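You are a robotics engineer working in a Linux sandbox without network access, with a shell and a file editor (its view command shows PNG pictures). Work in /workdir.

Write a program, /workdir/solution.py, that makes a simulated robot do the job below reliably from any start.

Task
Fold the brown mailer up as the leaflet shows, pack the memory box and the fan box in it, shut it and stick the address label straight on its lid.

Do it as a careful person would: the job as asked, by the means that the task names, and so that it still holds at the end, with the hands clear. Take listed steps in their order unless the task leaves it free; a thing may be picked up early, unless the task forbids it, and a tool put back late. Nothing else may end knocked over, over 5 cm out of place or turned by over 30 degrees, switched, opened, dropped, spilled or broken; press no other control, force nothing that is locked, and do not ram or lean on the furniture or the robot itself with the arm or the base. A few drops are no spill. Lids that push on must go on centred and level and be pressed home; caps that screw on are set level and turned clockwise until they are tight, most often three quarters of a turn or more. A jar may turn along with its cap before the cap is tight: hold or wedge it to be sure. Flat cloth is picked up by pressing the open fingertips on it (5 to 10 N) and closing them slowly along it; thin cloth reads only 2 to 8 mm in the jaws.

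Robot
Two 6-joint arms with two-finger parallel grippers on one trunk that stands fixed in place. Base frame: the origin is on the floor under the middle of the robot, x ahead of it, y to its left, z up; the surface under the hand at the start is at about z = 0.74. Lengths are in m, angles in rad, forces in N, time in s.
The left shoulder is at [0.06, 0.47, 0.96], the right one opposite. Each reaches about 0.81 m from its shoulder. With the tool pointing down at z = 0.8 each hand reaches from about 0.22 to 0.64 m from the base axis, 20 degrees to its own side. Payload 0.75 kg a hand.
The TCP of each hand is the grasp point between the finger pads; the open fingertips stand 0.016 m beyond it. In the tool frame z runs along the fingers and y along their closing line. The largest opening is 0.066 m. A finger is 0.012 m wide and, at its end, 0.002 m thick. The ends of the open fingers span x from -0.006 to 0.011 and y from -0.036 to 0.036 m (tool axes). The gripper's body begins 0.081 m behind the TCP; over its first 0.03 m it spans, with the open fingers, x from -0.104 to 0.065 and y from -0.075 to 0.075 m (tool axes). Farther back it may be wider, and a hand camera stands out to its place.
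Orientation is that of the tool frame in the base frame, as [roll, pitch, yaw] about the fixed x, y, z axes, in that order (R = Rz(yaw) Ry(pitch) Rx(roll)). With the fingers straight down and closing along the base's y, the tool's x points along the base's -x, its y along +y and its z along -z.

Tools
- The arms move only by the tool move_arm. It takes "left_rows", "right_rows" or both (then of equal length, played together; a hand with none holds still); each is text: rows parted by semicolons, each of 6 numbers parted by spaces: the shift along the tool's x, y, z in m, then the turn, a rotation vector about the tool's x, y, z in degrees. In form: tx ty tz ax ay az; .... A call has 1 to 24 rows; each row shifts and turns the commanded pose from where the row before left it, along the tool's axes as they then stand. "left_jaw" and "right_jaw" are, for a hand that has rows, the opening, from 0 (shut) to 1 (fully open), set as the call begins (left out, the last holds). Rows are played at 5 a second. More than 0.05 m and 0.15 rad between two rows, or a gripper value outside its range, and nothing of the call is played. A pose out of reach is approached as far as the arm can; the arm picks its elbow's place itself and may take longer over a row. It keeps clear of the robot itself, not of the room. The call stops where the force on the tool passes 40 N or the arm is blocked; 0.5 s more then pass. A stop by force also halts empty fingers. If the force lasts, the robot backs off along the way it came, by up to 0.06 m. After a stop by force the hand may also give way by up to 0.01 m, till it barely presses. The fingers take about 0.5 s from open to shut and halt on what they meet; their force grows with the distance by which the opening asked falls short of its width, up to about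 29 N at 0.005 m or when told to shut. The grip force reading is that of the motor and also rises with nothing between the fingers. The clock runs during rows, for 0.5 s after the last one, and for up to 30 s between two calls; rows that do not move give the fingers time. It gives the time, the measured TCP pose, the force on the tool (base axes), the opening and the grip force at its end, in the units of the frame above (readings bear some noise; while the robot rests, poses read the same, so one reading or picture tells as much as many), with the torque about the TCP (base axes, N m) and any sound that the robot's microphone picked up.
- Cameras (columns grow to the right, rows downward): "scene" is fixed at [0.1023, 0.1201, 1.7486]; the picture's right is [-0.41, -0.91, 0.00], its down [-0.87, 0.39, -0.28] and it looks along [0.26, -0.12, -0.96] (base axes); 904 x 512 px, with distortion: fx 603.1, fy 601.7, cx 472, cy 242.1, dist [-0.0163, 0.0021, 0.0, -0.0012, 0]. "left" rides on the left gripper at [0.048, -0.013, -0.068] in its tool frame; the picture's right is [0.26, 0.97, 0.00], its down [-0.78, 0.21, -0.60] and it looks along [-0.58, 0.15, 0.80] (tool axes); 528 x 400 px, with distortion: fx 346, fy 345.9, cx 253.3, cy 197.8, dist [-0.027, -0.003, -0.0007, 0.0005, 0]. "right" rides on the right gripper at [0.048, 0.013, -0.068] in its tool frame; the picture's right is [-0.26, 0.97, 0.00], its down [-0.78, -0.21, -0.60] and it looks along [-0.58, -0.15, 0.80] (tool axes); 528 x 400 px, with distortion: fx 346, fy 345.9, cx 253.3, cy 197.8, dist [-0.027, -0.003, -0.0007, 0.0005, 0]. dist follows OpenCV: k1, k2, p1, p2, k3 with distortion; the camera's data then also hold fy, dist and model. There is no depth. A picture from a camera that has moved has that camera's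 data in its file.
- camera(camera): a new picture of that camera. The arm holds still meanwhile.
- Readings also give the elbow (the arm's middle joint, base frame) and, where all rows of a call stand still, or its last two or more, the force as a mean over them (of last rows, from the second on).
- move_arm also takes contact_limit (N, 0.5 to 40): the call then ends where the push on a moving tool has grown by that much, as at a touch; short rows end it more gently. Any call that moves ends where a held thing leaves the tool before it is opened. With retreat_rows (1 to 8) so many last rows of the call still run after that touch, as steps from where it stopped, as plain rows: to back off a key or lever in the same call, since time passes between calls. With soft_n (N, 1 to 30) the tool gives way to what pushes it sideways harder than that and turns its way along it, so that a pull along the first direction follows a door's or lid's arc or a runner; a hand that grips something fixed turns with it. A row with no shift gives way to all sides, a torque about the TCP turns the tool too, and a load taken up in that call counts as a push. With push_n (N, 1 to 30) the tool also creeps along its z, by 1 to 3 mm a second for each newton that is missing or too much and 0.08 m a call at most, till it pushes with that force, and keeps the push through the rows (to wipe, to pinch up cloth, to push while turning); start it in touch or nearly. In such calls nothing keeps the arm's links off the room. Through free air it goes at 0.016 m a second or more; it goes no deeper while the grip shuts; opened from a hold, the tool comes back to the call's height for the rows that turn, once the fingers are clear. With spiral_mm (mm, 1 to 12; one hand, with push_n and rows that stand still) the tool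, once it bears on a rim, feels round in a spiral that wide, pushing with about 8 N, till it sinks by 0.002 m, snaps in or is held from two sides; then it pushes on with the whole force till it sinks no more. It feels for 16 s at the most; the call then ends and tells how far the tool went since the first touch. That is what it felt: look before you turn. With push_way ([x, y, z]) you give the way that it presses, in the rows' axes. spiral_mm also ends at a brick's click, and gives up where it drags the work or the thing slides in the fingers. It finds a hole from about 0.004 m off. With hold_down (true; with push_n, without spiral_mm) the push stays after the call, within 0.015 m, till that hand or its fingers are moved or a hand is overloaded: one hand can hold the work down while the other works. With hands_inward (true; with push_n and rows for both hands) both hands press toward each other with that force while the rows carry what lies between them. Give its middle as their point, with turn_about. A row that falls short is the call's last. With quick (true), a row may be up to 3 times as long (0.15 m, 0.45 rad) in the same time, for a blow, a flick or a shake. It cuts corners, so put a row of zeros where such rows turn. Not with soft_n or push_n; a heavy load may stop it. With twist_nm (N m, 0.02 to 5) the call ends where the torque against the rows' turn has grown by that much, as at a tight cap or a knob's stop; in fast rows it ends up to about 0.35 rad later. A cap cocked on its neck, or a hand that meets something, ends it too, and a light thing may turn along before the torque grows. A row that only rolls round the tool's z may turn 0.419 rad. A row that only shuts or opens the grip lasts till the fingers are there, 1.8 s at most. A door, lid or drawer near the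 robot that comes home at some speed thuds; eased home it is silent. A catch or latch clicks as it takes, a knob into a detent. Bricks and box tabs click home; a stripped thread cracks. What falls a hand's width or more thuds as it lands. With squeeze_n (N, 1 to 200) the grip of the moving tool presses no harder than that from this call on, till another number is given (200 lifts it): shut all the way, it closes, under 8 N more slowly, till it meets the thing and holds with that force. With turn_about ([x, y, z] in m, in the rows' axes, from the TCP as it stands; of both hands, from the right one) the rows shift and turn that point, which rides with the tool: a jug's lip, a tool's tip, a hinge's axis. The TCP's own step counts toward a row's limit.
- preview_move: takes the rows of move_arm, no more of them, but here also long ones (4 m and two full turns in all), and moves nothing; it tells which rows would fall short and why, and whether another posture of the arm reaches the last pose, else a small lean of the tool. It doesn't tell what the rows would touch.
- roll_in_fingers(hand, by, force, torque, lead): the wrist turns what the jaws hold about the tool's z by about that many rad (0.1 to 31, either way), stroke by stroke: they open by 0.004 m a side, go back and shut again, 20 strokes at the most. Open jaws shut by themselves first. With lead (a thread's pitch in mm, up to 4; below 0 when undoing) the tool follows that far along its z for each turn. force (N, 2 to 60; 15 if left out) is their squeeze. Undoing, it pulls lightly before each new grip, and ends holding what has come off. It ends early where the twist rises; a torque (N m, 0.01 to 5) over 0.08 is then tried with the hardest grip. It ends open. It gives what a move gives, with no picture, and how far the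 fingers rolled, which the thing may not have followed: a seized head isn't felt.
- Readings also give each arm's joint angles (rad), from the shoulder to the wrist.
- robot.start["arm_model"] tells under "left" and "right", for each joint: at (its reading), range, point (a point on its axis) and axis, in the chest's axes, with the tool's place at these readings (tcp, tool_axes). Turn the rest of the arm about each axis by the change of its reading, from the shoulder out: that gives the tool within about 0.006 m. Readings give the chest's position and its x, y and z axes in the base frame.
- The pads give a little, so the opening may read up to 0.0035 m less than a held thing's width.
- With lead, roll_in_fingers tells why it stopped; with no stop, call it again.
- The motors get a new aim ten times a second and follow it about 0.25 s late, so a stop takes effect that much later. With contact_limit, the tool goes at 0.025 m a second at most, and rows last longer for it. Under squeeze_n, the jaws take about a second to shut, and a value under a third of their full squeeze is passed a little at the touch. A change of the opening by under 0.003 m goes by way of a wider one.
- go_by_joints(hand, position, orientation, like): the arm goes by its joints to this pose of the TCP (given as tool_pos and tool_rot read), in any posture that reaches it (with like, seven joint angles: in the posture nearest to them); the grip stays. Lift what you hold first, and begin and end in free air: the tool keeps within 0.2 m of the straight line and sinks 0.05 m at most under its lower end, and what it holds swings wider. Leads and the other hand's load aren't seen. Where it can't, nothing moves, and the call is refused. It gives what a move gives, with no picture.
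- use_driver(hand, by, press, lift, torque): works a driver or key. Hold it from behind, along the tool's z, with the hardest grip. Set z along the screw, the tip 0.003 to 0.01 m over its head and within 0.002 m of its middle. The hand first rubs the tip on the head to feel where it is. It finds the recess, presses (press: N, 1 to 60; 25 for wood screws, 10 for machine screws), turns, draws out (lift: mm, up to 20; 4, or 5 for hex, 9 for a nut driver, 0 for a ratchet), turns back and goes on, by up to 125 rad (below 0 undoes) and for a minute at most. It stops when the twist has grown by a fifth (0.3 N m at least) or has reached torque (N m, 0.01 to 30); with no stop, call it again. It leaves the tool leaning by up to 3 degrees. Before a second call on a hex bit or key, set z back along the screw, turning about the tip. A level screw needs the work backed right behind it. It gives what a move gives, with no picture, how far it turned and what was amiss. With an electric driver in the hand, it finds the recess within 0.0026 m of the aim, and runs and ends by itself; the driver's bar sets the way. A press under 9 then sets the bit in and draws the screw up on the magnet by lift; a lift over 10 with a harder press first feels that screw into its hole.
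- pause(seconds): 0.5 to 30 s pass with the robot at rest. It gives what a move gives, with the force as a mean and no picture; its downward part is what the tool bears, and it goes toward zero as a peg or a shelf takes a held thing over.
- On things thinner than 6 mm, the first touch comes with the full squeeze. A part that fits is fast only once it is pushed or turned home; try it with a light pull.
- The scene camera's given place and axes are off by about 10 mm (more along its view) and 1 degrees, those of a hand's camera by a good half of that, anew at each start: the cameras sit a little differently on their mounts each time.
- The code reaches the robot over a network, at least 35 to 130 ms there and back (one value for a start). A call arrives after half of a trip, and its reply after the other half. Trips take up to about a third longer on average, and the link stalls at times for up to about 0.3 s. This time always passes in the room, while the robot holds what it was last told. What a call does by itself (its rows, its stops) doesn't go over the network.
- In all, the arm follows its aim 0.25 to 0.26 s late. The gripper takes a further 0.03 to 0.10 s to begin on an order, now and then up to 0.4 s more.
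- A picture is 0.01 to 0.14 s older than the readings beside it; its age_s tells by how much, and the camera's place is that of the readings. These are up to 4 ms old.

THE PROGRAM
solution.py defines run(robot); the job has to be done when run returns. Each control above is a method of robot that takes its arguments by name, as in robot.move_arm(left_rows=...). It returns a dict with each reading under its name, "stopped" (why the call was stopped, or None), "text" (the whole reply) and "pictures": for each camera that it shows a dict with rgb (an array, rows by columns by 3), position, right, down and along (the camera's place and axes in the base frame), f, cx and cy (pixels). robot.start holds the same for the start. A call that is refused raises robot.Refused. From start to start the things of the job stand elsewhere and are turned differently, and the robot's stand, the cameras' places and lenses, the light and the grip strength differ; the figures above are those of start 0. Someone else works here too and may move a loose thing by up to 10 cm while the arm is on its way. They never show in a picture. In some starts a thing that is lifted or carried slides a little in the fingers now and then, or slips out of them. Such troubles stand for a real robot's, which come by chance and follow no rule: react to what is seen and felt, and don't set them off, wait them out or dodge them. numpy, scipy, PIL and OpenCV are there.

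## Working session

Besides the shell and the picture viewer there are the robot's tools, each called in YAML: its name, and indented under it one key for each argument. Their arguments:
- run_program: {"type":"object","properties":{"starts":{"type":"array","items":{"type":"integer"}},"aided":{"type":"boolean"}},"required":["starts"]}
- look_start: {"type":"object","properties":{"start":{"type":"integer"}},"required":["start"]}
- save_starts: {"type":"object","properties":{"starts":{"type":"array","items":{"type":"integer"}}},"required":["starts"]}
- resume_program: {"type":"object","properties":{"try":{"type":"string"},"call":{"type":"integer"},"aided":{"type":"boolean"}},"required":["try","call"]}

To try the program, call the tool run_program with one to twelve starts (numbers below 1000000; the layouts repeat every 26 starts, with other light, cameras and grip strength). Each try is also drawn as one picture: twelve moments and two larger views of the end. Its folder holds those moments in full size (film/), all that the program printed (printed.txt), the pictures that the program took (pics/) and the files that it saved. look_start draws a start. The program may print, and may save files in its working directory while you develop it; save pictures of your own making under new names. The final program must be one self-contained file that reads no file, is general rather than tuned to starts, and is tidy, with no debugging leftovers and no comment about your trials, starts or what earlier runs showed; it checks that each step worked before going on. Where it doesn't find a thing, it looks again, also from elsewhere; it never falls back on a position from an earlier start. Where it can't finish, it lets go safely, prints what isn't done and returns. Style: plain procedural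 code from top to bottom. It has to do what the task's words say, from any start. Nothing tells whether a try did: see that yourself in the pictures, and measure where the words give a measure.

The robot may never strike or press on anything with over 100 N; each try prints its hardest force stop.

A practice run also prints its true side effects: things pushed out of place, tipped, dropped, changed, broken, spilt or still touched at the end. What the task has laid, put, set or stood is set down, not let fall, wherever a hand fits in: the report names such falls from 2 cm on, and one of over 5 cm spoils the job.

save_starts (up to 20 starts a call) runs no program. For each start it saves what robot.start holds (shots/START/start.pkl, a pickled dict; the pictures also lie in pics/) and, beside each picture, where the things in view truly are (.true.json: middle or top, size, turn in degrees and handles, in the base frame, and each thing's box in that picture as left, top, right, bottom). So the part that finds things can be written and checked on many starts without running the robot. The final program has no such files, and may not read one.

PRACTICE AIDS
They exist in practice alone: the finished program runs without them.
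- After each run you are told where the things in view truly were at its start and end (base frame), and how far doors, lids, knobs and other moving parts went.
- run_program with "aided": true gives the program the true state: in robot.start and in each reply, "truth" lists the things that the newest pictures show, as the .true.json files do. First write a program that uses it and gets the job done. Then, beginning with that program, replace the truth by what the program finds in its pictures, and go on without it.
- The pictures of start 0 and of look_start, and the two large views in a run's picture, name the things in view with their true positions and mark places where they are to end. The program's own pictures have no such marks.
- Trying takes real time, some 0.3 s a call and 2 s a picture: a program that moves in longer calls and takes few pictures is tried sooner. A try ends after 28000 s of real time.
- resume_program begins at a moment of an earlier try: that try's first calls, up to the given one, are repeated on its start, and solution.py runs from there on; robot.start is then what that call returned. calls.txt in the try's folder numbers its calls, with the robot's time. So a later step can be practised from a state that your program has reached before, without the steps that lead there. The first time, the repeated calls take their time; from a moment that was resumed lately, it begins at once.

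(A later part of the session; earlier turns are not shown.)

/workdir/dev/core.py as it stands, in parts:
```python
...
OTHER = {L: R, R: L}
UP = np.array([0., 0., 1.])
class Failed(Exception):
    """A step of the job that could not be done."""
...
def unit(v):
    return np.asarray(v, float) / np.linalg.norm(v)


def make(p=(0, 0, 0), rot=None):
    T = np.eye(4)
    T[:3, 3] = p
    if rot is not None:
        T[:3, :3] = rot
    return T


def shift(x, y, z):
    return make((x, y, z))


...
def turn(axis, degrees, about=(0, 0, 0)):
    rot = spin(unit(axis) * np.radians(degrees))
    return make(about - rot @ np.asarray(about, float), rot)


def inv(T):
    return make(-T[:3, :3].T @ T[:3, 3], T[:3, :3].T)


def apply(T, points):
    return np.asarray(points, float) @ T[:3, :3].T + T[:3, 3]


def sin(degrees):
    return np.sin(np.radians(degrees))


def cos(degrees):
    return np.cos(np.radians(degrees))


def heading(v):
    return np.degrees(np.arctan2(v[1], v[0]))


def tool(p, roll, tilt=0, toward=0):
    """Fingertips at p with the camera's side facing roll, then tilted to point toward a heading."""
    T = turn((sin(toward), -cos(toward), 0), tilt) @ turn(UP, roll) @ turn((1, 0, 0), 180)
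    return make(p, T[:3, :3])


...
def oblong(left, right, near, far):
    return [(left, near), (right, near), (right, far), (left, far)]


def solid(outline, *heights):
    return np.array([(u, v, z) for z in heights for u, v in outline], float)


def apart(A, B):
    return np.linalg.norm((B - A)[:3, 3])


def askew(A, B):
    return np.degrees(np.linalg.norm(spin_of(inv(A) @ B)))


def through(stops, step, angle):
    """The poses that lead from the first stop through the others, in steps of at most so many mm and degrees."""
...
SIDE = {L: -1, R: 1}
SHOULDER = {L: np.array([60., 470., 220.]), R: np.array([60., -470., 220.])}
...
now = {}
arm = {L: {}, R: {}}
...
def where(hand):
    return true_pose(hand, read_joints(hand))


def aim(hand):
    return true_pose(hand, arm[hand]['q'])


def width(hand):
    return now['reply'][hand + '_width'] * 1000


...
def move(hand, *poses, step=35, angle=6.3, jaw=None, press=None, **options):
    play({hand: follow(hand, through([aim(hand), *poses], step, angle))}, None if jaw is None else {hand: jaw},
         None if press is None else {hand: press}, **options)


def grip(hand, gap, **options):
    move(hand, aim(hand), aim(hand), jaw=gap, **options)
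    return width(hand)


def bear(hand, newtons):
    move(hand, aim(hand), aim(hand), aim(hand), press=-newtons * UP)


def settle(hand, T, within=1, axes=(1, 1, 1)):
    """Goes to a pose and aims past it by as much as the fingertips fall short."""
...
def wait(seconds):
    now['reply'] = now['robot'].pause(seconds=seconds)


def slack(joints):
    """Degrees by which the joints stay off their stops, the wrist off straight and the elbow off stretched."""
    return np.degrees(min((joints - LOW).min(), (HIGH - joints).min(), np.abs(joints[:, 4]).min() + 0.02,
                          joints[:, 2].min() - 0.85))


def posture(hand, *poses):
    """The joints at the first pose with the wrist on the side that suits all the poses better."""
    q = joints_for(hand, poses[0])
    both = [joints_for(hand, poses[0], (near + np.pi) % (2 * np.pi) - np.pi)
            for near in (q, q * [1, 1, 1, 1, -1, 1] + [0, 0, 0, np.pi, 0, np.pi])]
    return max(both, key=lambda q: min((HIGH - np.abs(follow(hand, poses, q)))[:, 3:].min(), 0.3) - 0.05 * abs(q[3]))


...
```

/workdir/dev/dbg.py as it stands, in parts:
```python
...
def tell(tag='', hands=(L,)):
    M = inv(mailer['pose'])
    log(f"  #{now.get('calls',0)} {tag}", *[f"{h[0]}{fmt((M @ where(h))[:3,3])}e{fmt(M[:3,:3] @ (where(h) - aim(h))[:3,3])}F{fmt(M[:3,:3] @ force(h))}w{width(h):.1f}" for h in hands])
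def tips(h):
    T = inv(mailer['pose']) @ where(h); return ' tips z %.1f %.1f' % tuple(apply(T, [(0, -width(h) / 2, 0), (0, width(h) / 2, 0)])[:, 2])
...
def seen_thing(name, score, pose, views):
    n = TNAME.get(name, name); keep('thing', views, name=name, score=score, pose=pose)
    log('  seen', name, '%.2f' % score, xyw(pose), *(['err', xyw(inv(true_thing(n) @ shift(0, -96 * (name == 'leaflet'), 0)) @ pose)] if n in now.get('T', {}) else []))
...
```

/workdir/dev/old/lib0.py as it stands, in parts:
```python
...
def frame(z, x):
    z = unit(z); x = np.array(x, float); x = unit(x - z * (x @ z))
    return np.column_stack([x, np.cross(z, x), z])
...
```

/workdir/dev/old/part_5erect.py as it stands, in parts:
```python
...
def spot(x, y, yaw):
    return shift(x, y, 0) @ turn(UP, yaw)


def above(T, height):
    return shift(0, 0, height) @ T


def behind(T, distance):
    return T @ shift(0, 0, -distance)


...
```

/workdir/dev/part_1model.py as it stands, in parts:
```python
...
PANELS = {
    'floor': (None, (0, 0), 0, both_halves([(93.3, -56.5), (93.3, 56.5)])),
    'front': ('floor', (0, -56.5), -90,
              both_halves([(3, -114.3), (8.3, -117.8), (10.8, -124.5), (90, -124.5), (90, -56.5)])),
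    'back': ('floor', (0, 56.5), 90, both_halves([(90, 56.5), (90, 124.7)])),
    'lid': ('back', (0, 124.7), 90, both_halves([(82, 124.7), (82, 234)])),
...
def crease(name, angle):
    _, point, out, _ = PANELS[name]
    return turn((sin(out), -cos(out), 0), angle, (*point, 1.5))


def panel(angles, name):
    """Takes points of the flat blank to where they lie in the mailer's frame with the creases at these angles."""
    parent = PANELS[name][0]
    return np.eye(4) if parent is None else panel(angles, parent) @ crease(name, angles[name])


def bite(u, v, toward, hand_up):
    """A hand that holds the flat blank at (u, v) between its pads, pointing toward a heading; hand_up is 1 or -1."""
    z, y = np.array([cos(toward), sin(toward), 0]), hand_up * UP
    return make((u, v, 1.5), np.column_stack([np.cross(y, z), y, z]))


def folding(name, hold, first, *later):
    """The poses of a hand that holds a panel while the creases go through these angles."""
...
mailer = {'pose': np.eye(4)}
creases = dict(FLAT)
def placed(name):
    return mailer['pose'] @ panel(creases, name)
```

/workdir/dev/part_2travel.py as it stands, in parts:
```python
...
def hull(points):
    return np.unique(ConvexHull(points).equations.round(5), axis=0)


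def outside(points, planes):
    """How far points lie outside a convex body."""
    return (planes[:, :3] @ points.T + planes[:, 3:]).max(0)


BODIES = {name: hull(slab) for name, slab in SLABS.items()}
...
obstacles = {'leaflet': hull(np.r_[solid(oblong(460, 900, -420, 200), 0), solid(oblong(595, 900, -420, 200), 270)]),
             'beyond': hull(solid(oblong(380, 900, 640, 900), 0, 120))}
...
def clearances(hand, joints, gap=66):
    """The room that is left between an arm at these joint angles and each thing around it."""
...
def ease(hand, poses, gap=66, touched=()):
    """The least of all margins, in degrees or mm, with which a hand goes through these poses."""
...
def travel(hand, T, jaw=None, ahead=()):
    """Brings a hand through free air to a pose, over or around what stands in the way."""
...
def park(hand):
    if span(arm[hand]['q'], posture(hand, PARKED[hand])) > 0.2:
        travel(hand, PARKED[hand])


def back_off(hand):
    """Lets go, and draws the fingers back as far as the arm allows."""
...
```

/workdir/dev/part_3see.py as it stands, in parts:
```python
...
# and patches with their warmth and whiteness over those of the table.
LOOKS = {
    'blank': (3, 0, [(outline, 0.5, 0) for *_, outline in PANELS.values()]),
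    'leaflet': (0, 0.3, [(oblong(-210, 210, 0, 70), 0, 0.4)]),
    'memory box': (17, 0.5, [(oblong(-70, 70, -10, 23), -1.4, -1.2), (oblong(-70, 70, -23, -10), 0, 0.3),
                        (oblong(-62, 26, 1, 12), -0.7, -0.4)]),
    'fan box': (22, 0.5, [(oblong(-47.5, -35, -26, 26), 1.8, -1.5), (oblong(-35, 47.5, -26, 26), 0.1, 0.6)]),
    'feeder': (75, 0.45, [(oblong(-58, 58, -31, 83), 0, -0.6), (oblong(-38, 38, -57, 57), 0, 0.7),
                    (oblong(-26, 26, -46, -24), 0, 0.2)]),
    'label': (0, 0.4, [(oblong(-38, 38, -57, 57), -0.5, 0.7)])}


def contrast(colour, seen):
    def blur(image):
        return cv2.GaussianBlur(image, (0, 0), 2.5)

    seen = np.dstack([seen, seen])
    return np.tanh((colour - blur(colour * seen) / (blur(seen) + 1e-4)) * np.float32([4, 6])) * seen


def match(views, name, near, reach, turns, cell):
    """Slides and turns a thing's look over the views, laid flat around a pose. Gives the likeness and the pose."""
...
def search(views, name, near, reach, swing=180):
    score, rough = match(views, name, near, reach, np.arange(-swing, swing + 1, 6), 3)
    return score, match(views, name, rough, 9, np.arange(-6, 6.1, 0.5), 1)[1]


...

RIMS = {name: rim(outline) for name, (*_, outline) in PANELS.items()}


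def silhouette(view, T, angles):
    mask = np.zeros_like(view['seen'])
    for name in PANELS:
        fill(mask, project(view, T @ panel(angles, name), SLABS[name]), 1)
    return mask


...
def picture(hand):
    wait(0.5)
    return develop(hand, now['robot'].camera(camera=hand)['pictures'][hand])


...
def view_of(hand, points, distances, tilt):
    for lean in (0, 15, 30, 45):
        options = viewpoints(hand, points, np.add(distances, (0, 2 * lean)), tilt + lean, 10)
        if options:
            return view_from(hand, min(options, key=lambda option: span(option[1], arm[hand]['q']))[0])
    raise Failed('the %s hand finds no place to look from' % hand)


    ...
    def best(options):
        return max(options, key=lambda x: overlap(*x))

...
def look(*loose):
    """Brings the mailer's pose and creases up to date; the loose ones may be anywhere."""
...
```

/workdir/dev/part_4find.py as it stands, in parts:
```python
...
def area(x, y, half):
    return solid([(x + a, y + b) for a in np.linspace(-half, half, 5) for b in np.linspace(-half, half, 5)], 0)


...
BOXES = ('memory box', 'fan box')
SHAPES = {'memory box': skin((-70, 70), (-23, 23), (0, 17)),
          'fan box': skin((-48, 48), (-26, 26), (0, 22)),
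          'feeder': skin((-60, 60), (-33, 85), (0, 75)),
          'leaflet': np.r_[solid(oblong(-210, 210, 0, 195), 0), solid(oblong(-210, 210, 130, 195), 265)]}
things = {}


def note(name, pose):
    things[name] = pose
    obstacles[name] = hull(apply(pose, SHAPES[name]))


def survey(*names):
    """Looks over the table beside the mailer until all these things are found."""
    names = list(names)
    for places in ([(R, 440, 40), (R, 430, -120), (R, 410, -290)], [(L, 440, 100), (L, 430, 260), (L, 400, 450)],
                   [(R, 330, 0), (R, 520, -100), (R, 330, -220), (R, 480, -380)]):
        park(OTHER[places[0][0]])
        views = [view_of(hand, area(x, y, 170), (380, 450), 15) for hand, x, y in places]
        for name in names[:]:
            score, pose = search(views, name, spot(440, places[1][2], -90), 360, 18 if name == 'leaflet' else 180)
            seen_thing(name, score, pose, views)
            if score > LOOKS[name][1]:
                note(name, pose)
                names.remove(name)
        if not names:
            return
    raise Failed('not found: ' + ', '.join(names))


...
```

```bash
cd /workdir/dev; cat > /tmp/ed.py <<'E'
def sub(f,a,b,n=1):
    f='/workdir/dev/'+f; s=open(f).read(); assert a in s,(f,a[:70]); open(f,'w').write(s.replace(a,b,n))
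def cut(f,a,b,new):
    f='/workdir/dev/'+f; s=open(f).read(); i=s.index(a); j=s.index(b,i+1) if b else len(s); open(f,'w').write(s[:i]+new+s[j:])
E
cp /tmp/ed.py ed.py; python3 - <<'E'
from ed import *
cut('part_3see.py',"LOOKS = {","def contrast",'''LOOKS = {
    'blank': (3, 0, [(outline, 0.5, 0) for *_, outline in PANELS.values()]),
    'leaflet': (0, 0.3, [(oblong(-210, 210, 0, 70), 0, 0.4)]),
    'memory box': (17, 0.45, [(oblong(-70, 70, -10, 23), -1.4, -1.2), (oblong(-70, 70, -23, -10), 0, 0.3),
                              (oblong(-62, 26, 1, 12), -0.7, -0.4)]),
    'fan box': (22, 0.47, [(oblong(-47.5, -35, -26, 26), 1.8, -1.5), (oblong(-35, 47.5, -26, 26), 0.1, 0.6)]),
    'feeder': (75, 0.55, [(oblong(-38, 38, -57, 57), 0, 0.7), (oblong(-26, 26, -46, -24), 0, 0.3)]),
    'label': (0, 0.4, [(oblong(-38, 38, -57, 57), -0.5, 0.7), (oblong(-26, 26, -46, -24), -0.5, 0.3)])}


''')
cut('part_4find.py',"def survey",None,'''def find_leaflet(views):
    """The leaflet's foot gives its distance and turn; its leaning sheet, how far it reaches to the sides."""
    _, foot = match(views, 'leaflet', spot(540, -110, -90), 105, np.arange(-15, 15.1, 1.5), 3)
    score, sheet = match(views, 'leaflet', foot @ turn((1, 0, 0), 62), 120, [0], 3)
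    return score, foot @ shift((inv(foot) @ sheet)[0, 3], 0, 0)


def survey(*names):
    """Looks over the table until all these things are found."""
    names = list(names)
    for hand, places in ((R, [(470, 60), (450, -90), (420, -240)]), (L, [(440, 100), (430, 260), (400, 450)]),
                         (R, [(330, 0), (540, -60), (330, -220), (500, -340)])):
        park(OTHER[hand])
        views = [view_of(hand, area(x, y, 170), (380, 450), 15) for x, y in places]
        for name in names[:]:
            score, pose = find_leaflet(views) if name == 'leaflet' else search(views, name, spot(430, places[1][1], 0), 360)
            seen_thing(name, score, pose, views)
            if score > LOOKS[name][1]:
                note(name, pose)
                names.remove(name)
        if not names:
            return
    raise Failed('not found: ' + ', '.join(names))


def locate(hand, name):
    """Looks straight down on a thing; tells whether it still lies where it was thought to."""
    park(OTHER[hand])
    before = things[name]
    view = view_of(hand, apply(before, 1.3 * SHAPES[name]), (230, 280), 8)
    score, pose = search([view], name, before, 40, 30)
    seen_thing(name, score, pose, [view])
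    if score > LOOKS[name][1]:
        note(name, pose)
        return apart(before, pose) < 25
    survey(name)
    return False


def find_things():
    survey(*SHAPES)
    corners = [apply(things[name], SHAPES[name]) for name in SHAPES] + [apply(mailer['pose'], BLANK)]
    bench['top'] = hull(solid(np.vstack(corners)[:, :2], -500, 500))
    bench['y'] = np.clip(apply(things['leaflet'], (-210, 60, 0))[1] + 175, 330, 365)
''')
sub('part_4find.py',"things = {}\n","things = {}\nbench = {}\n")
sub('part_3see.py',"def silhouette","def silhouette")
sub('part_3see.py',"for name, (*_, outline) in PANELS.items()}\n","for name, (*_, outline) in PANELS.items()}\nBLANK = np.vstack([points[::3] for points, _ in RIMS.values()])\n")
open('part_3see.py','a').write('''

@contextmanager
def attempt(hand, *loose):
    """One try at something. If it goes wrong the hand backs off; a look then tells what became of the named creases."""
    now['tries'] -= 1
    if now['tries'] < 0:
        raise Failed('it did not work in several tries')
    try:
        yield
    except Failed as trouble:
        print('Trying again:', trouble)
        back_off(hand)
    if loose:
        look(*[name for name in loose if name != 'floor'])
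''')
E
mv part_5erect.py part_6erect.py
cat > part_5boxes.py <<'E'


# ---------------------------------------------------------------- carrying the boxes

def easy(hand, T, *touched):
    return posture(hand, T)[4] > 0 and ease(hand, [behind(T, 45), T], 66, touched) > 4


def holds_on(hand, name, pose, tilts):
    """The ways in which a hand can take a box across its width, in the box's frame."""
    holds = (tool((0, 0, 6), roll, tilt) for tilt in tilts for roll in (0, 180))
    return [hold for hold in holds if easy(hand, pose @ hold, name)]


def confirm(hand, name, pose):
    """Checks in the hand's own picture that a box is where it is thought to be."""
    view = picture(hand)
    score, seen = match([view], name, pose, 20, np.arange(-6, 7, 2), 1)
    seen_thing(name, score, seen, [view], pose)
    return score > 0.3 and apart(pose, seen) < 5


def check_hold(hand, name):
    if abs(width(hand) - np.ptp(SHAPES[name][:, 1])) > 5:
        raise Failed('the %s is not in the hand' % name)


def take_box(hand, name, hold):
    T = things[name] @ hold
    travel(hand, behind(T, 45), 66)
    if not confirm(hand, name, things[name]):
        raise Failed('the %s is not where it was' % name)
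    settle(hand, T, 1.5, (1, 1, 0))
    if apart(where(hand), T) > 6:
        raise Failed('the fingers do not get round the ' + name)
    grip(hand, 0)
    tell('took ' + name, [hand])
    check_hold(hand, name)
    move(hand, above(T, 22), step=8)
    del obstacles[name]
    arm[hand]['load'] = apply(inv(hold), SHAPES[name])


def set_down(hand, name, hold, place):
    arm[hand]['load'] = np.zeros((0, 3))
    note(name, place)
    settle(hand, above(place @ hold, 6))
    move(hand, above(aim(hand), -6), step=3)
    tell('set ' + name, [hand])
    grip(hand, width(hand) + 9)
    move(hand, behind(aim(hand), 45), step=12)


def bring_box(hand, name, hold, pose):
    """Takes a box through the air to a pose. If it slides in the fingers it is laid back, to be taken afresh."""
    take_box(hand, name, hold)
    try:
        travel(hand, pose @ hold)
        check_hold(hand, name)
        if not confirm(hand, name, where(hand) @ inv(hold)):
            travel(hand, above(things[name] @ hold, 30))
            set_down(hand, name, hold, things[name])
            raise Failed('the %s slid in the fingers' % name)
    finally:
        note(name, things[name])


def free_places(name):
    """Places on the table where a box keeps off all else, beginning with those that both hands reach best."""
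    taken = [planes for key, planes in obstacles.items() if key != name]
    taken += [planes @ inv(placed(key)) for key, planes in BODIES.items()]
    grid = [(x, y) for x in range(250, 580, 15) for y in range(-330, 160, 15)]
    for x, y in sorted(grid, key=lambda p: np.hypot(p[0] - 310, p[1] - 30)):
        for yaw in (90, 60, 120, 30, 150, 0):
            points = apply(spot(x, y, yaw), SHAPES[name])
            if outside(points, bench['top']).max() < 12 and all(outside(points, planes).min() > 22 for planes in taken):
                yield spot(x, y, yaw)


def shift_box(hand, name, places):
    """Lays a box at the first of the places that the hand can bring it to; tells whether there is one."""
    holds = holds_on(hand, name, things[name], (0, 20, -20, 40, -40))
    if holds and not locate(hand, name):
        return True
    for place in places if holds else []:
        for hold in holds:
            for end in (place, place @ turn(UP, 180)):
                if easy(hand, end @ hold, name):
                    bring_box(hand, name, hold, above(end, 22))
                    set_down(hand, name, hold, end)
                    return True
    return False
E
```

```text
(no output)
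```

```bash
cd /workdir/dev; python3 - <<'E'
from ed import *
sub('part_5boxes.py',"    del obstacles[name]\n","")
cut('part_5boxes.py',"    try:\n        travel(hand, pose","def free_places",'''    travel(hand, pose @ hold)
    check_hold(hand, name)
    if not confirm(hand, name, where(hand) @ inv(hold)):
        travel(hand, above(things[name] @ hold, 30))
        set_down(hand, name, hold, things[name])
        raise Failed('the %s slid in the fingers' % name)


''')
E
cat > part_6erect.py <<'E'


# ---------------------------------------------------------------- holding and moving the mailer

ON_FLAP, ON_LEFT_WALL, ON_RIGHT_WALL, BY_RIGHT_WALL = (203, -5, 6), (-80, -5, 74), (81, -8, 74), (87, -10, 75)
LEFT_OUT, RIGHT_OUT, TIPPING, PACKING, LABELLING = (
    spot(415, 285, -116), spot(385, 270, 68), spot(400, 280, 105), spot(375, 235, -97), spot(390, 170, -72))


def lies_at(place):
    return apart(mailer['pose'], place) < 18 and askew(mailer['pose'], place) < 8


def slope(name):
    return np.degrees(np.arccos(np.clip(panel(creases, name)[2, 2], -1, 1)))


def let_up():
    if now.pop('holding', False):
        move(R, above(aim(R), 25), step=8, press=0 * UP)


def stand_back():
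    let_up()
    park(R)


def hold_down(point):
    """The right hand presses on the flat flap or lays its fingers across a finished wall."""
    p = apply(mailer['pose'], point)
    way = heading(p - SHOULDER[R])
    T = max((tool(p, way + 180, tilt, way) for tilt in ((25, 33, 42) if point == ON_FLAP else (64, 69, 74))),
            key=lambda T: slack(posture(R, T)[None]))
    if now.get('holding') != point or apart(aim(R), T) > (20 if point == ON_FLAP else 5):
        let_up()
        if clearances(R, [posture(R, T)])['other arm'] < 20 and width(L) > 10:
            park(L)
        travel(R, above(T, 30), {ON_FLAP: 66, ON_LEFT_WALL: 50}.get(point, 60))
        now['holding'] = point
        move(R, T, step=8)
    if not arm[R]['press'].any():
        bear(R, 18)
        tell('held', [R])


def carry(*places):
    hold = inv(mailer['pose']) @ aim(L)
    try:
        move(L, *[T @ hold for T in through([mailer['pose'], *places], 12, 4)])
    finally:
        reached = aim(L) @ inv(hold)
        mailer['pose'] = spot(*reached[:2, 3], heading(reached[:, 0]))


def drag(place):
    T, way = mailer['pose'] @ tool((0, 40, 3), -90), (place - mailer['pose'])[:3, 3]
    travel(L, above(T, 20), 66)
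    move(L, T, step=6)
    bear(L, 14)
    move(L, T, press=7 * unit(way) - 14 * UP)
    move(L, make(way) @ T, step=8)
    bear(L, 0)
    move(L, above(aim(L), 40))
    mailer['pose'] = place


def carry_by_front(hand_up, *places):
    stand_back()
    hold = mailer['pose'] @ crease('front', 86) @ bite(-35, -95, 90, hand_up)
    travel(L, behind(hold, 55), 56)
    move(L, hold, step=15)
    grip(L, 0)
    carry(*places)
    grip(L, 20)
    move(L, behind(aim(L), 60))


def take_left_wall():
    stand_back()
    hold = mailer['pose'] @ tool((-90, -8, 45), 90, 10, 90)
    travel(L, behind(hold, 45), 30)
    move(L, hold, step=12)
    if grip(L, 0) < 4:
        raise Failed('the side wall is not in the hand')


def leave_left_wall():
    grip(L, 26)
    move(L, behind(aim(L), 50))


def turn_right_side_out():
    while not lies_at(RIGHT_OUT):
        with attempt(L, 'floor'):
            take_left_wall()
            yaw = heading(mailer['pose'][:, 0]) % 360
            places = [mailer['pose'], *[spot(440, 350, via) for via in (210, 150) if via < yaw], RIGHT_OUT]
            carry(*[above(T, 4) for T in places], RIGHT_OUT)
            leave_left_wall()


def turn_for_packing():
    while not lies_at(PACKING):
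        with attempt(L, 'floor'):
            yaw = heading(mailer['pose'][:, 0]) % 360
            if yaw < 215:
                carry_by_front(-1, *[spot(390, 340, via) for via in (110, 215) if via > yaw], PACKING)
            else:
                take_left_wall()
                carry(PACKING)
                leave_left_wall()


# ---------------------------------------------------------------- the front and back walls

# For the flaps that are raised from flat: a point of the free edge, its distance from the crease, the hand's roll.
FLAPS = {'front': ((-35, -124.5, 0), 68, 180), 'left inner': ((-234, 0, 0), 67, -90)}


def pinch(name, gap, tilt, angle=0):
    edge, length, roll = FLAPS[name]
    out = np.array([cos(PANELS[name][2]), sin(PANELS[name][2]), 0])
    return (make(gap * out) @ turn(np.cross(out, UP), angle, edge - length * out + 1.5 * UP)
            @ turn(np.cross(out, UP), tilt, edge) @ tool(edge - 33 * out, roll))


def start_flap(name):
    """Raises a flat flap: one finger bears on it by the crease while the other clamps its free edge."""
    M = mailer['pose']
    inward = -M[:3, :3] @ (cos(PANELS[name][2]), sin(PANELS[name][2]), 0)
    beside, set_on = M @ pinch(name, 5, -6), M @ pinch(name, -2, -2.2)
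    travel(L, above(beside, 30), 66)
    move(L, above(beside, 6), step=10)
    move(L, above(beside, -0.7), step=3)
    settle(L, above(M @ pinch(name, -2, -6), -0.3), 1.2, (1, 1, 0))
    tell('slid' + tips(L), [L])
    move(L, set_on, angle=2, press=2 * inward - 3 * UP)
    move(L, set_on, set_on, press=5 * inward - 22 * UP)
    tell('pressed' + tips(L), [L])
    grip(L, 50, squeeze_n=9)
    tell('pinched' + tips(L), [L])
    move(L, *[M @ pinch(name, -2, -2.2, a) for a in np.linspace(3, 55, 9)], press=-10 * UP)
    tell('raised', [L])
    wait(3)
    move(L, aim(L), aim(L), jaw=66, squeeze_n=200, press=0 * UP)
    move(L, behind(aim(L), 35))
    creases[name] = 24


def catching(name, first):
    """The poses and gaps with which closing jaws draw a half-raised flap up into line with the hand."""
    _, _, roll = FLAPS[name]
    edge, length, tilt, twist = ((-35, -124.5, 0), 68, 25, 0) if name == 'front' else ((-234, -15, 0), 69, 35, -28)
    way = PANELS[name][2]
    out, depth, poses, gaps = np.array([cos(way), sin(way), 0]), 19 / cos(tilt), [], []
    for angle in np.linspace(first, 90 - tilt, 8):
        lip = apply(turn(np.cross(out, UP), angle, edge - length * out + 1.5 * UP), edge)
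        gaps.append((depth * cos(tilt + angle) + 3) / sin(tilt + angle))
        poses.append(tool(lip, roll, tilt, way + 180) @ shift(0, sin(way - roll) * gaps[-1] / 2, depth)
                     @ turn((0, 1, 0), twist))
    return poses, gaps


def catch(name):
    poses, gaps = catching(name, max(slope(name), 20))
    poses = [mailer['pose'] @ T for T in poses]
    travel(L, above(behind(poses[0], 35), 10), gaps[0] + 18)
    move(L, behind(poses[0], 30), poses[0], step=10)
    move(L, *poses, jaw=0)
    tell('caught', [L])


def flat_place(x):
    return spot(x, bench['y'], -90)


def starting_place():
    """Where the left hand can best get at the front flap, with the least dragging."""
    def worth(place):
        margins = [ease(L, [place @ T for T in poses], 66, [*PANELS, *BOXES])
                   for poses in ([pinch('front', 0, 0, angle) for angle in (0, 28, 55)], catching('front', 20)[0][::7])]
        room = outside(apply(place, BLANK), obstacles['leaflet']).min()
        return min(*margins, room, 16) - 0.04 * apart(place, M) - 3 * (place is not M)

    M = mailer['pose']
    others = [spot(x, bench['y'] + y, heading(M[:, 0])) for x in range(380, 470, 20) for y in range(-60, 61, 30)]
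    return max([M, *others], key=worth)


def blank_route(first, last):
    """Straight, shifting first or turning first, whichever keeps the blank off the leaflet."""
    def room(route):
        points = np.vstack([apply(T, BLANK) for T in through([first, *route], 20, 6)])
        return min(outside(points, obstacles['leaflet']).min(), 25).round()

    return max([last], [make(last[:3, 3], first[:3, :3]), last], [make(first[:3, 3], last[:3, :3]), last], key=room)


def make_room():
    """Lays the boxes aside where the blank would push them."""
    first = starting_place()
    stops = [mailer['pose'], first, *blank_route(first, flat_place(410)), flat_place(380), LEFT_OUT]
    swept = cKDTree(np.vstack([apply(T, BLANK) for T in through(stops, 15, 4)]))

    def clear(name, pose, margin):
        return swept.query(apply(pose, SHAPES[name]))[0].min() > margin

    for name in sorted(BOXES, key=lambda name: things[name][1, 3]):
        while not clear(name, things[name], 15):
            hands = (L, R) if things[name][1, 3] > 40 else (R, L)
            with attempt(hands):
                if not any(shift_box(hand, name, (T for T in free_places(name) if clear(name, T, 25))) for hand in hands):
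                    break
    park(R)


def crease_front():
    def swing(first, last, count):
        move(L, *[mailer['pose'] @ crease('front', angle) @ hold for angle in np.linspace(first, last, count)])

    catch('front')
    hold = inv(mailer['pose'] @ crease('front', 65)) @ aim(L)
    swing(70, 90, 5)
    carry(*blank_route(mailer['pose'], flat_place(410)))
    swing(95, 151, 12)
    tell('crease', [L])
    wait(9)
    swing(143, 87, 11)
    grip(L, 20)
    move(L, behind(aim(L), 45))
    creases['front'] = 88


def fold_front():
    while creases['front'] < 72:
        with attempt(L, 'front'):
            if creases['front'] > 12:
                crease_front()
            elif (place := starting_place()) is mailer['pose']:
                start_flap('front')
            else:
                drag(place)


def start_back():
    """Tips the floor up by the left flap, so that the table folds the back wall."""
    stand_back()
    catch('left inner')
    place = flat_place(380)
    carry(place)
    hold = inv(place) @ aim(L)
    path = [above(place @ crease('back', -angle) @ hold, 3) for angle in np.linspace(0, 76, 14)]
    move(L, *path)
    tell('pitched', [L])
    wait(6)
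    move(L, *path[::-1], place @ hold)
    creases.update({'back': 40, 'left inner': 30})
    hold_down(ON_FLAP)
    grip(L, 24)
    move(L, behind(aim(L), 50))


def crease_back():
    """The shut fingers push the lid over by its wing, then bear on the back wall itself."""
    def by_wing(angle):
        steep = max(104.5, angle)
        edge = apply(panel({**creases, 'back': angle}, 'left wing'), (-116, 216.5, 0))
        return mailer['pose'] @ tool(edge + (0, 2.3 - 20 * cos(steep), -20 * sin(steep)), 0, 18, 0)

    def on(u, v, angle):
        return mailer['pose'] @ tool(apply(crease('back', angle), (u, v, 0)) + (0, 2.3, 0), 0, 18, 0)

    hold_down(ON_FLAP)
    first = make(12 * mailer['pose'][:3, 1]) @ by_wing(creases['back'])
    travel(L, above(first, 40), 0)
    move(L, first, *[by_wing(angle) for angle in np.linspace(creases['back'], 142, 20)])
    move(L, on(-70, 175, 142), on(-50, 117, 143), step=12)
    move(L, on(-50, 117, 147), step=2, press=-3 * UP)
    tell('back', [L, R])
    wait(10)
    move(L, on(-50, 117, 140), step=3, press=0 * UP)
    move(L, on(-70, 175, 140), by_wing(140), step=20)
    move(L, *[by_wing(angle) for angle in np.linspace(135, 72, 10)])
    creases['back'] = 88
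    move(L, behind(aim(L), 50))


def fold_back():
    while creases['back'] < 72:
        with attempt(L, 'back', 'left inner'):
            if creases['back'] > 18:
                crease_back()
            elif slope('left inner') > 14:
                start_back()
            else:
                start_flap('left inner')


# ---------------------------------------------------------------- the ears and the side walls

# For each ear: the point that is pushed, and the hand's tilt, heading and roll at each of
# the SWING angles, such that only the fingertips touch the card.
SWING = (-28, 18, 62, 105, 146)
PUSHES = {
    'left front ear': ((-133, -74), (36, 39, 41, 43, 48), (72, 58, 40, 20, 0), (235, 222, 207, 192, 176)),
    'left back ear': ((-133, 74), (43, 45, 43, 42, 41), (-56, -35, -10, 8, 24), (150, 160, 172, 187, 200)),
    'right front ear': ((133, -74), (22, 36, 40, 40, 48), (125, 162, 165, 165, 178), (60, 60, 60, 60, 70)),
    'right back ear': ((133, 74), (50, 50, 50, 48, 41), (225, 210, 180, 150, 123), (160, 138, 102, 82, 80))}


def push_round(name):
    """Pushes an ear so far past square that it springs back to square."""
    def at(angle):
        tip = apply(panel({**creases, 'front': 90, 'back': 90, name: angle}, name), (*point, -4))
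        tilt, toward, roll = (np.interp(angle, SWING, values) for values in turns)
        return mailer['pose'] @ tool(tip, roll, tilt, toward)

    point, *turns = PUSHES[name]
    path = [at(angle) for angle in np.linspace(creases[name] - 16, 149, 20)]
    travel(L, behind(path[0], 60), 0, path)
    move(L, *path, step=15)
    tell(name, [L])
    wait(8)
    move(L, *[at(angle) for angle in np.linspace(149, 68, 8)])
    move(L, behind(aim(L), 70))
    creases[name] = 87


def fold_left_ears():
    for name, place in (('left back ear', flat_place(380)), ('left front ear', LEFT_OUT)):
        while creases[name] < 72:
            with attempt(L, name):
                if lies_at(place):
                    hold_down(ON_FLAP)
                    push_round(name)
                else:
                    carry_by_front(1, place)


def nudge_walls():
    """Sets the front and back walls upright, so that their ears lie low enough for the side to roll over them."""
    for wall, first, last in (('back', *[tool((-128, v, 140), 105, 25, 0) for v in (112, 52)]),
                              ('front', *[tool((-60, v, 52), 180) for v in (-98, -61)])):
        first, last = mailer['pose'] @ first, mailer['pose'] @ last
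        travel(L, behind(first, 45), 0)
        move(L, first, last, last, step=9)
        move(L, first, behind(first, 45))
        creases[wall] = 88


def side_angles(side, lift, curl):
    top = max(0, curl - 40) * 9 / 14
    return {**creases, side + ' outer': lift, side + ' top': top, side + ' inner': curl - top}


def raise_left_side():
    def swing(*stages):
        path = folding('left inner', hold, *[side_angles(L, *stage) for stage in stages])
        move(L, *[mailer['pose'] @ T for T in path])

    catch('left inner')
    hold = inv(mailer['pose'] @ panel(side_angles(L, 0, 55), 'left inner')) @ aim(L)
    swing((0, 55), (45, 60), (90, 40))
    tell('swung', [L])
    wait(7)
    swing((90, 40), (55, 35))
    grip(L, 24)
    move(L, behind(aim(L), 40))
    creases.update(side_angles(L, 52, 35))


def roll_side(side):
    """Pushes the inner wall over, then down close to its fold; forks the double wall and draws the tabs down."""
    def fork(u, z):
        return mailer['pose'] @ tool((s * u, 0, z), 90, 12, 90)

    def against(lift):
        steep = max(104.5, lift + curl)
        u, _, z = apply(panel({**creases, side + ' outer': lift}, side + ' inner'), (s * 234, 0, 0))
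        return fork(s * u - 30 * cos(steep) + 21.3, z - 30 * sin(steep))

    s, first, curl = SIDE[side], creases[side + ' outer'] - 9, creases[side + ' top'] + creases[side + ' inner']
    travel(L, behind(against(first), 50), 38)
    move(L, *[against(lift) for lift in np.linspace(first, 90, 10)], step=12)
    move(L, fork(86, 98), fork(93, 80), fork(96, 62), step=4)
    tell('top', [L])
    move(L, fork(77, 54), fork(77, 21), step=4)
    tell('forked', [L])
    move(L, fork(90, 23), step=3, jaw=0)
    grip(L, 0)
    tell('pinched', [L])
    grip(L, 0, squeeze_n=12)
    move(L, fork(90, 14), step=2, press=-14 * UP)
    tell('drawn', [L])
    move(L, aim(L), aim(L), jaw=22, squeeze_n=200, press=0 * UP)
    move(L, behind(aim(L), 80))
    creases.update(side_angles(side, 90, 180))


def locked(side):
    """A side wall whose tabs have not caught springs open again."""
    return creases[side + ' outer'] > 80 and creases[side + ' top'] + creases[side + ' inner'] > 150


def fold_left_side():
    while not locked(L):
        with attempt(L, 'left outer', 'left inner'):
            hold_down(ON_FLAP)
            if creases['left outer'] > 35:
                roll_side(L)
            elif slope('left inner') > 14:
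                nudge_walls()
                raise_left_side()
            else:
                start_flap('left inner')


def fold_right_ears():
    for name in ('right back ear', 'right front ear'):
        while creases[name] < 72:
            turn_right_side_out()
            with attempt(L, name):
                hold_down(ON_LEFT_WALL)
                push_round(name)


def tip_over():
    """Stands the tray on its open side, so that the table folds that side's outer wall."""
    take_left_wall()
    carry(TIPPING)
    hold = inv(TIPPING) @ aim(L)
    path = [above(TIPPING @ crease('right outer', -angle) @ hold, 2 + angle / 8) for angle in np.linspace(0, 93, 17)]
    move(L, *path)
    tell('tipped', [L])
    wait(7)
    move(L, *path[::-1], TIPPING @ hold)
    carry(RIGHT_OUT)
    leave_left_wall()
    creases['right outer'] = 48


def fold_right_side():
    while not locked(R):
        turn_right_side_out()
        with attempt(L, 'right outer', 'right inner'):
            if creases['right outer'] > 35:
                hold_down(ON_LEFT_WALL)
                roll_side(R)
            else:
                tip_over()
E
python3 - <<'E'
from ed import *
sub('part_3see.py','''def attempt(hand, *loose):
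    """One try at something. If it goes wrong the hand backs off; a look then tells what became of the named creases."""''','''def attempt(*loose):
    """One try at something. If it goes wrong the hands back off. A look then tells what became of the named panels."""''')
sub('part_3see.py','''        back_off(hand)
    if loose''','''        back_off(L)
        if 'holding' not in now:
            back_off(R)
    if loose''')
sub('part_6erect.py','attempt(L, ','attempt(',99)
sub('part_6erect.py','attempt(hands)','attempt()')
E
```

```text
(no output)
```

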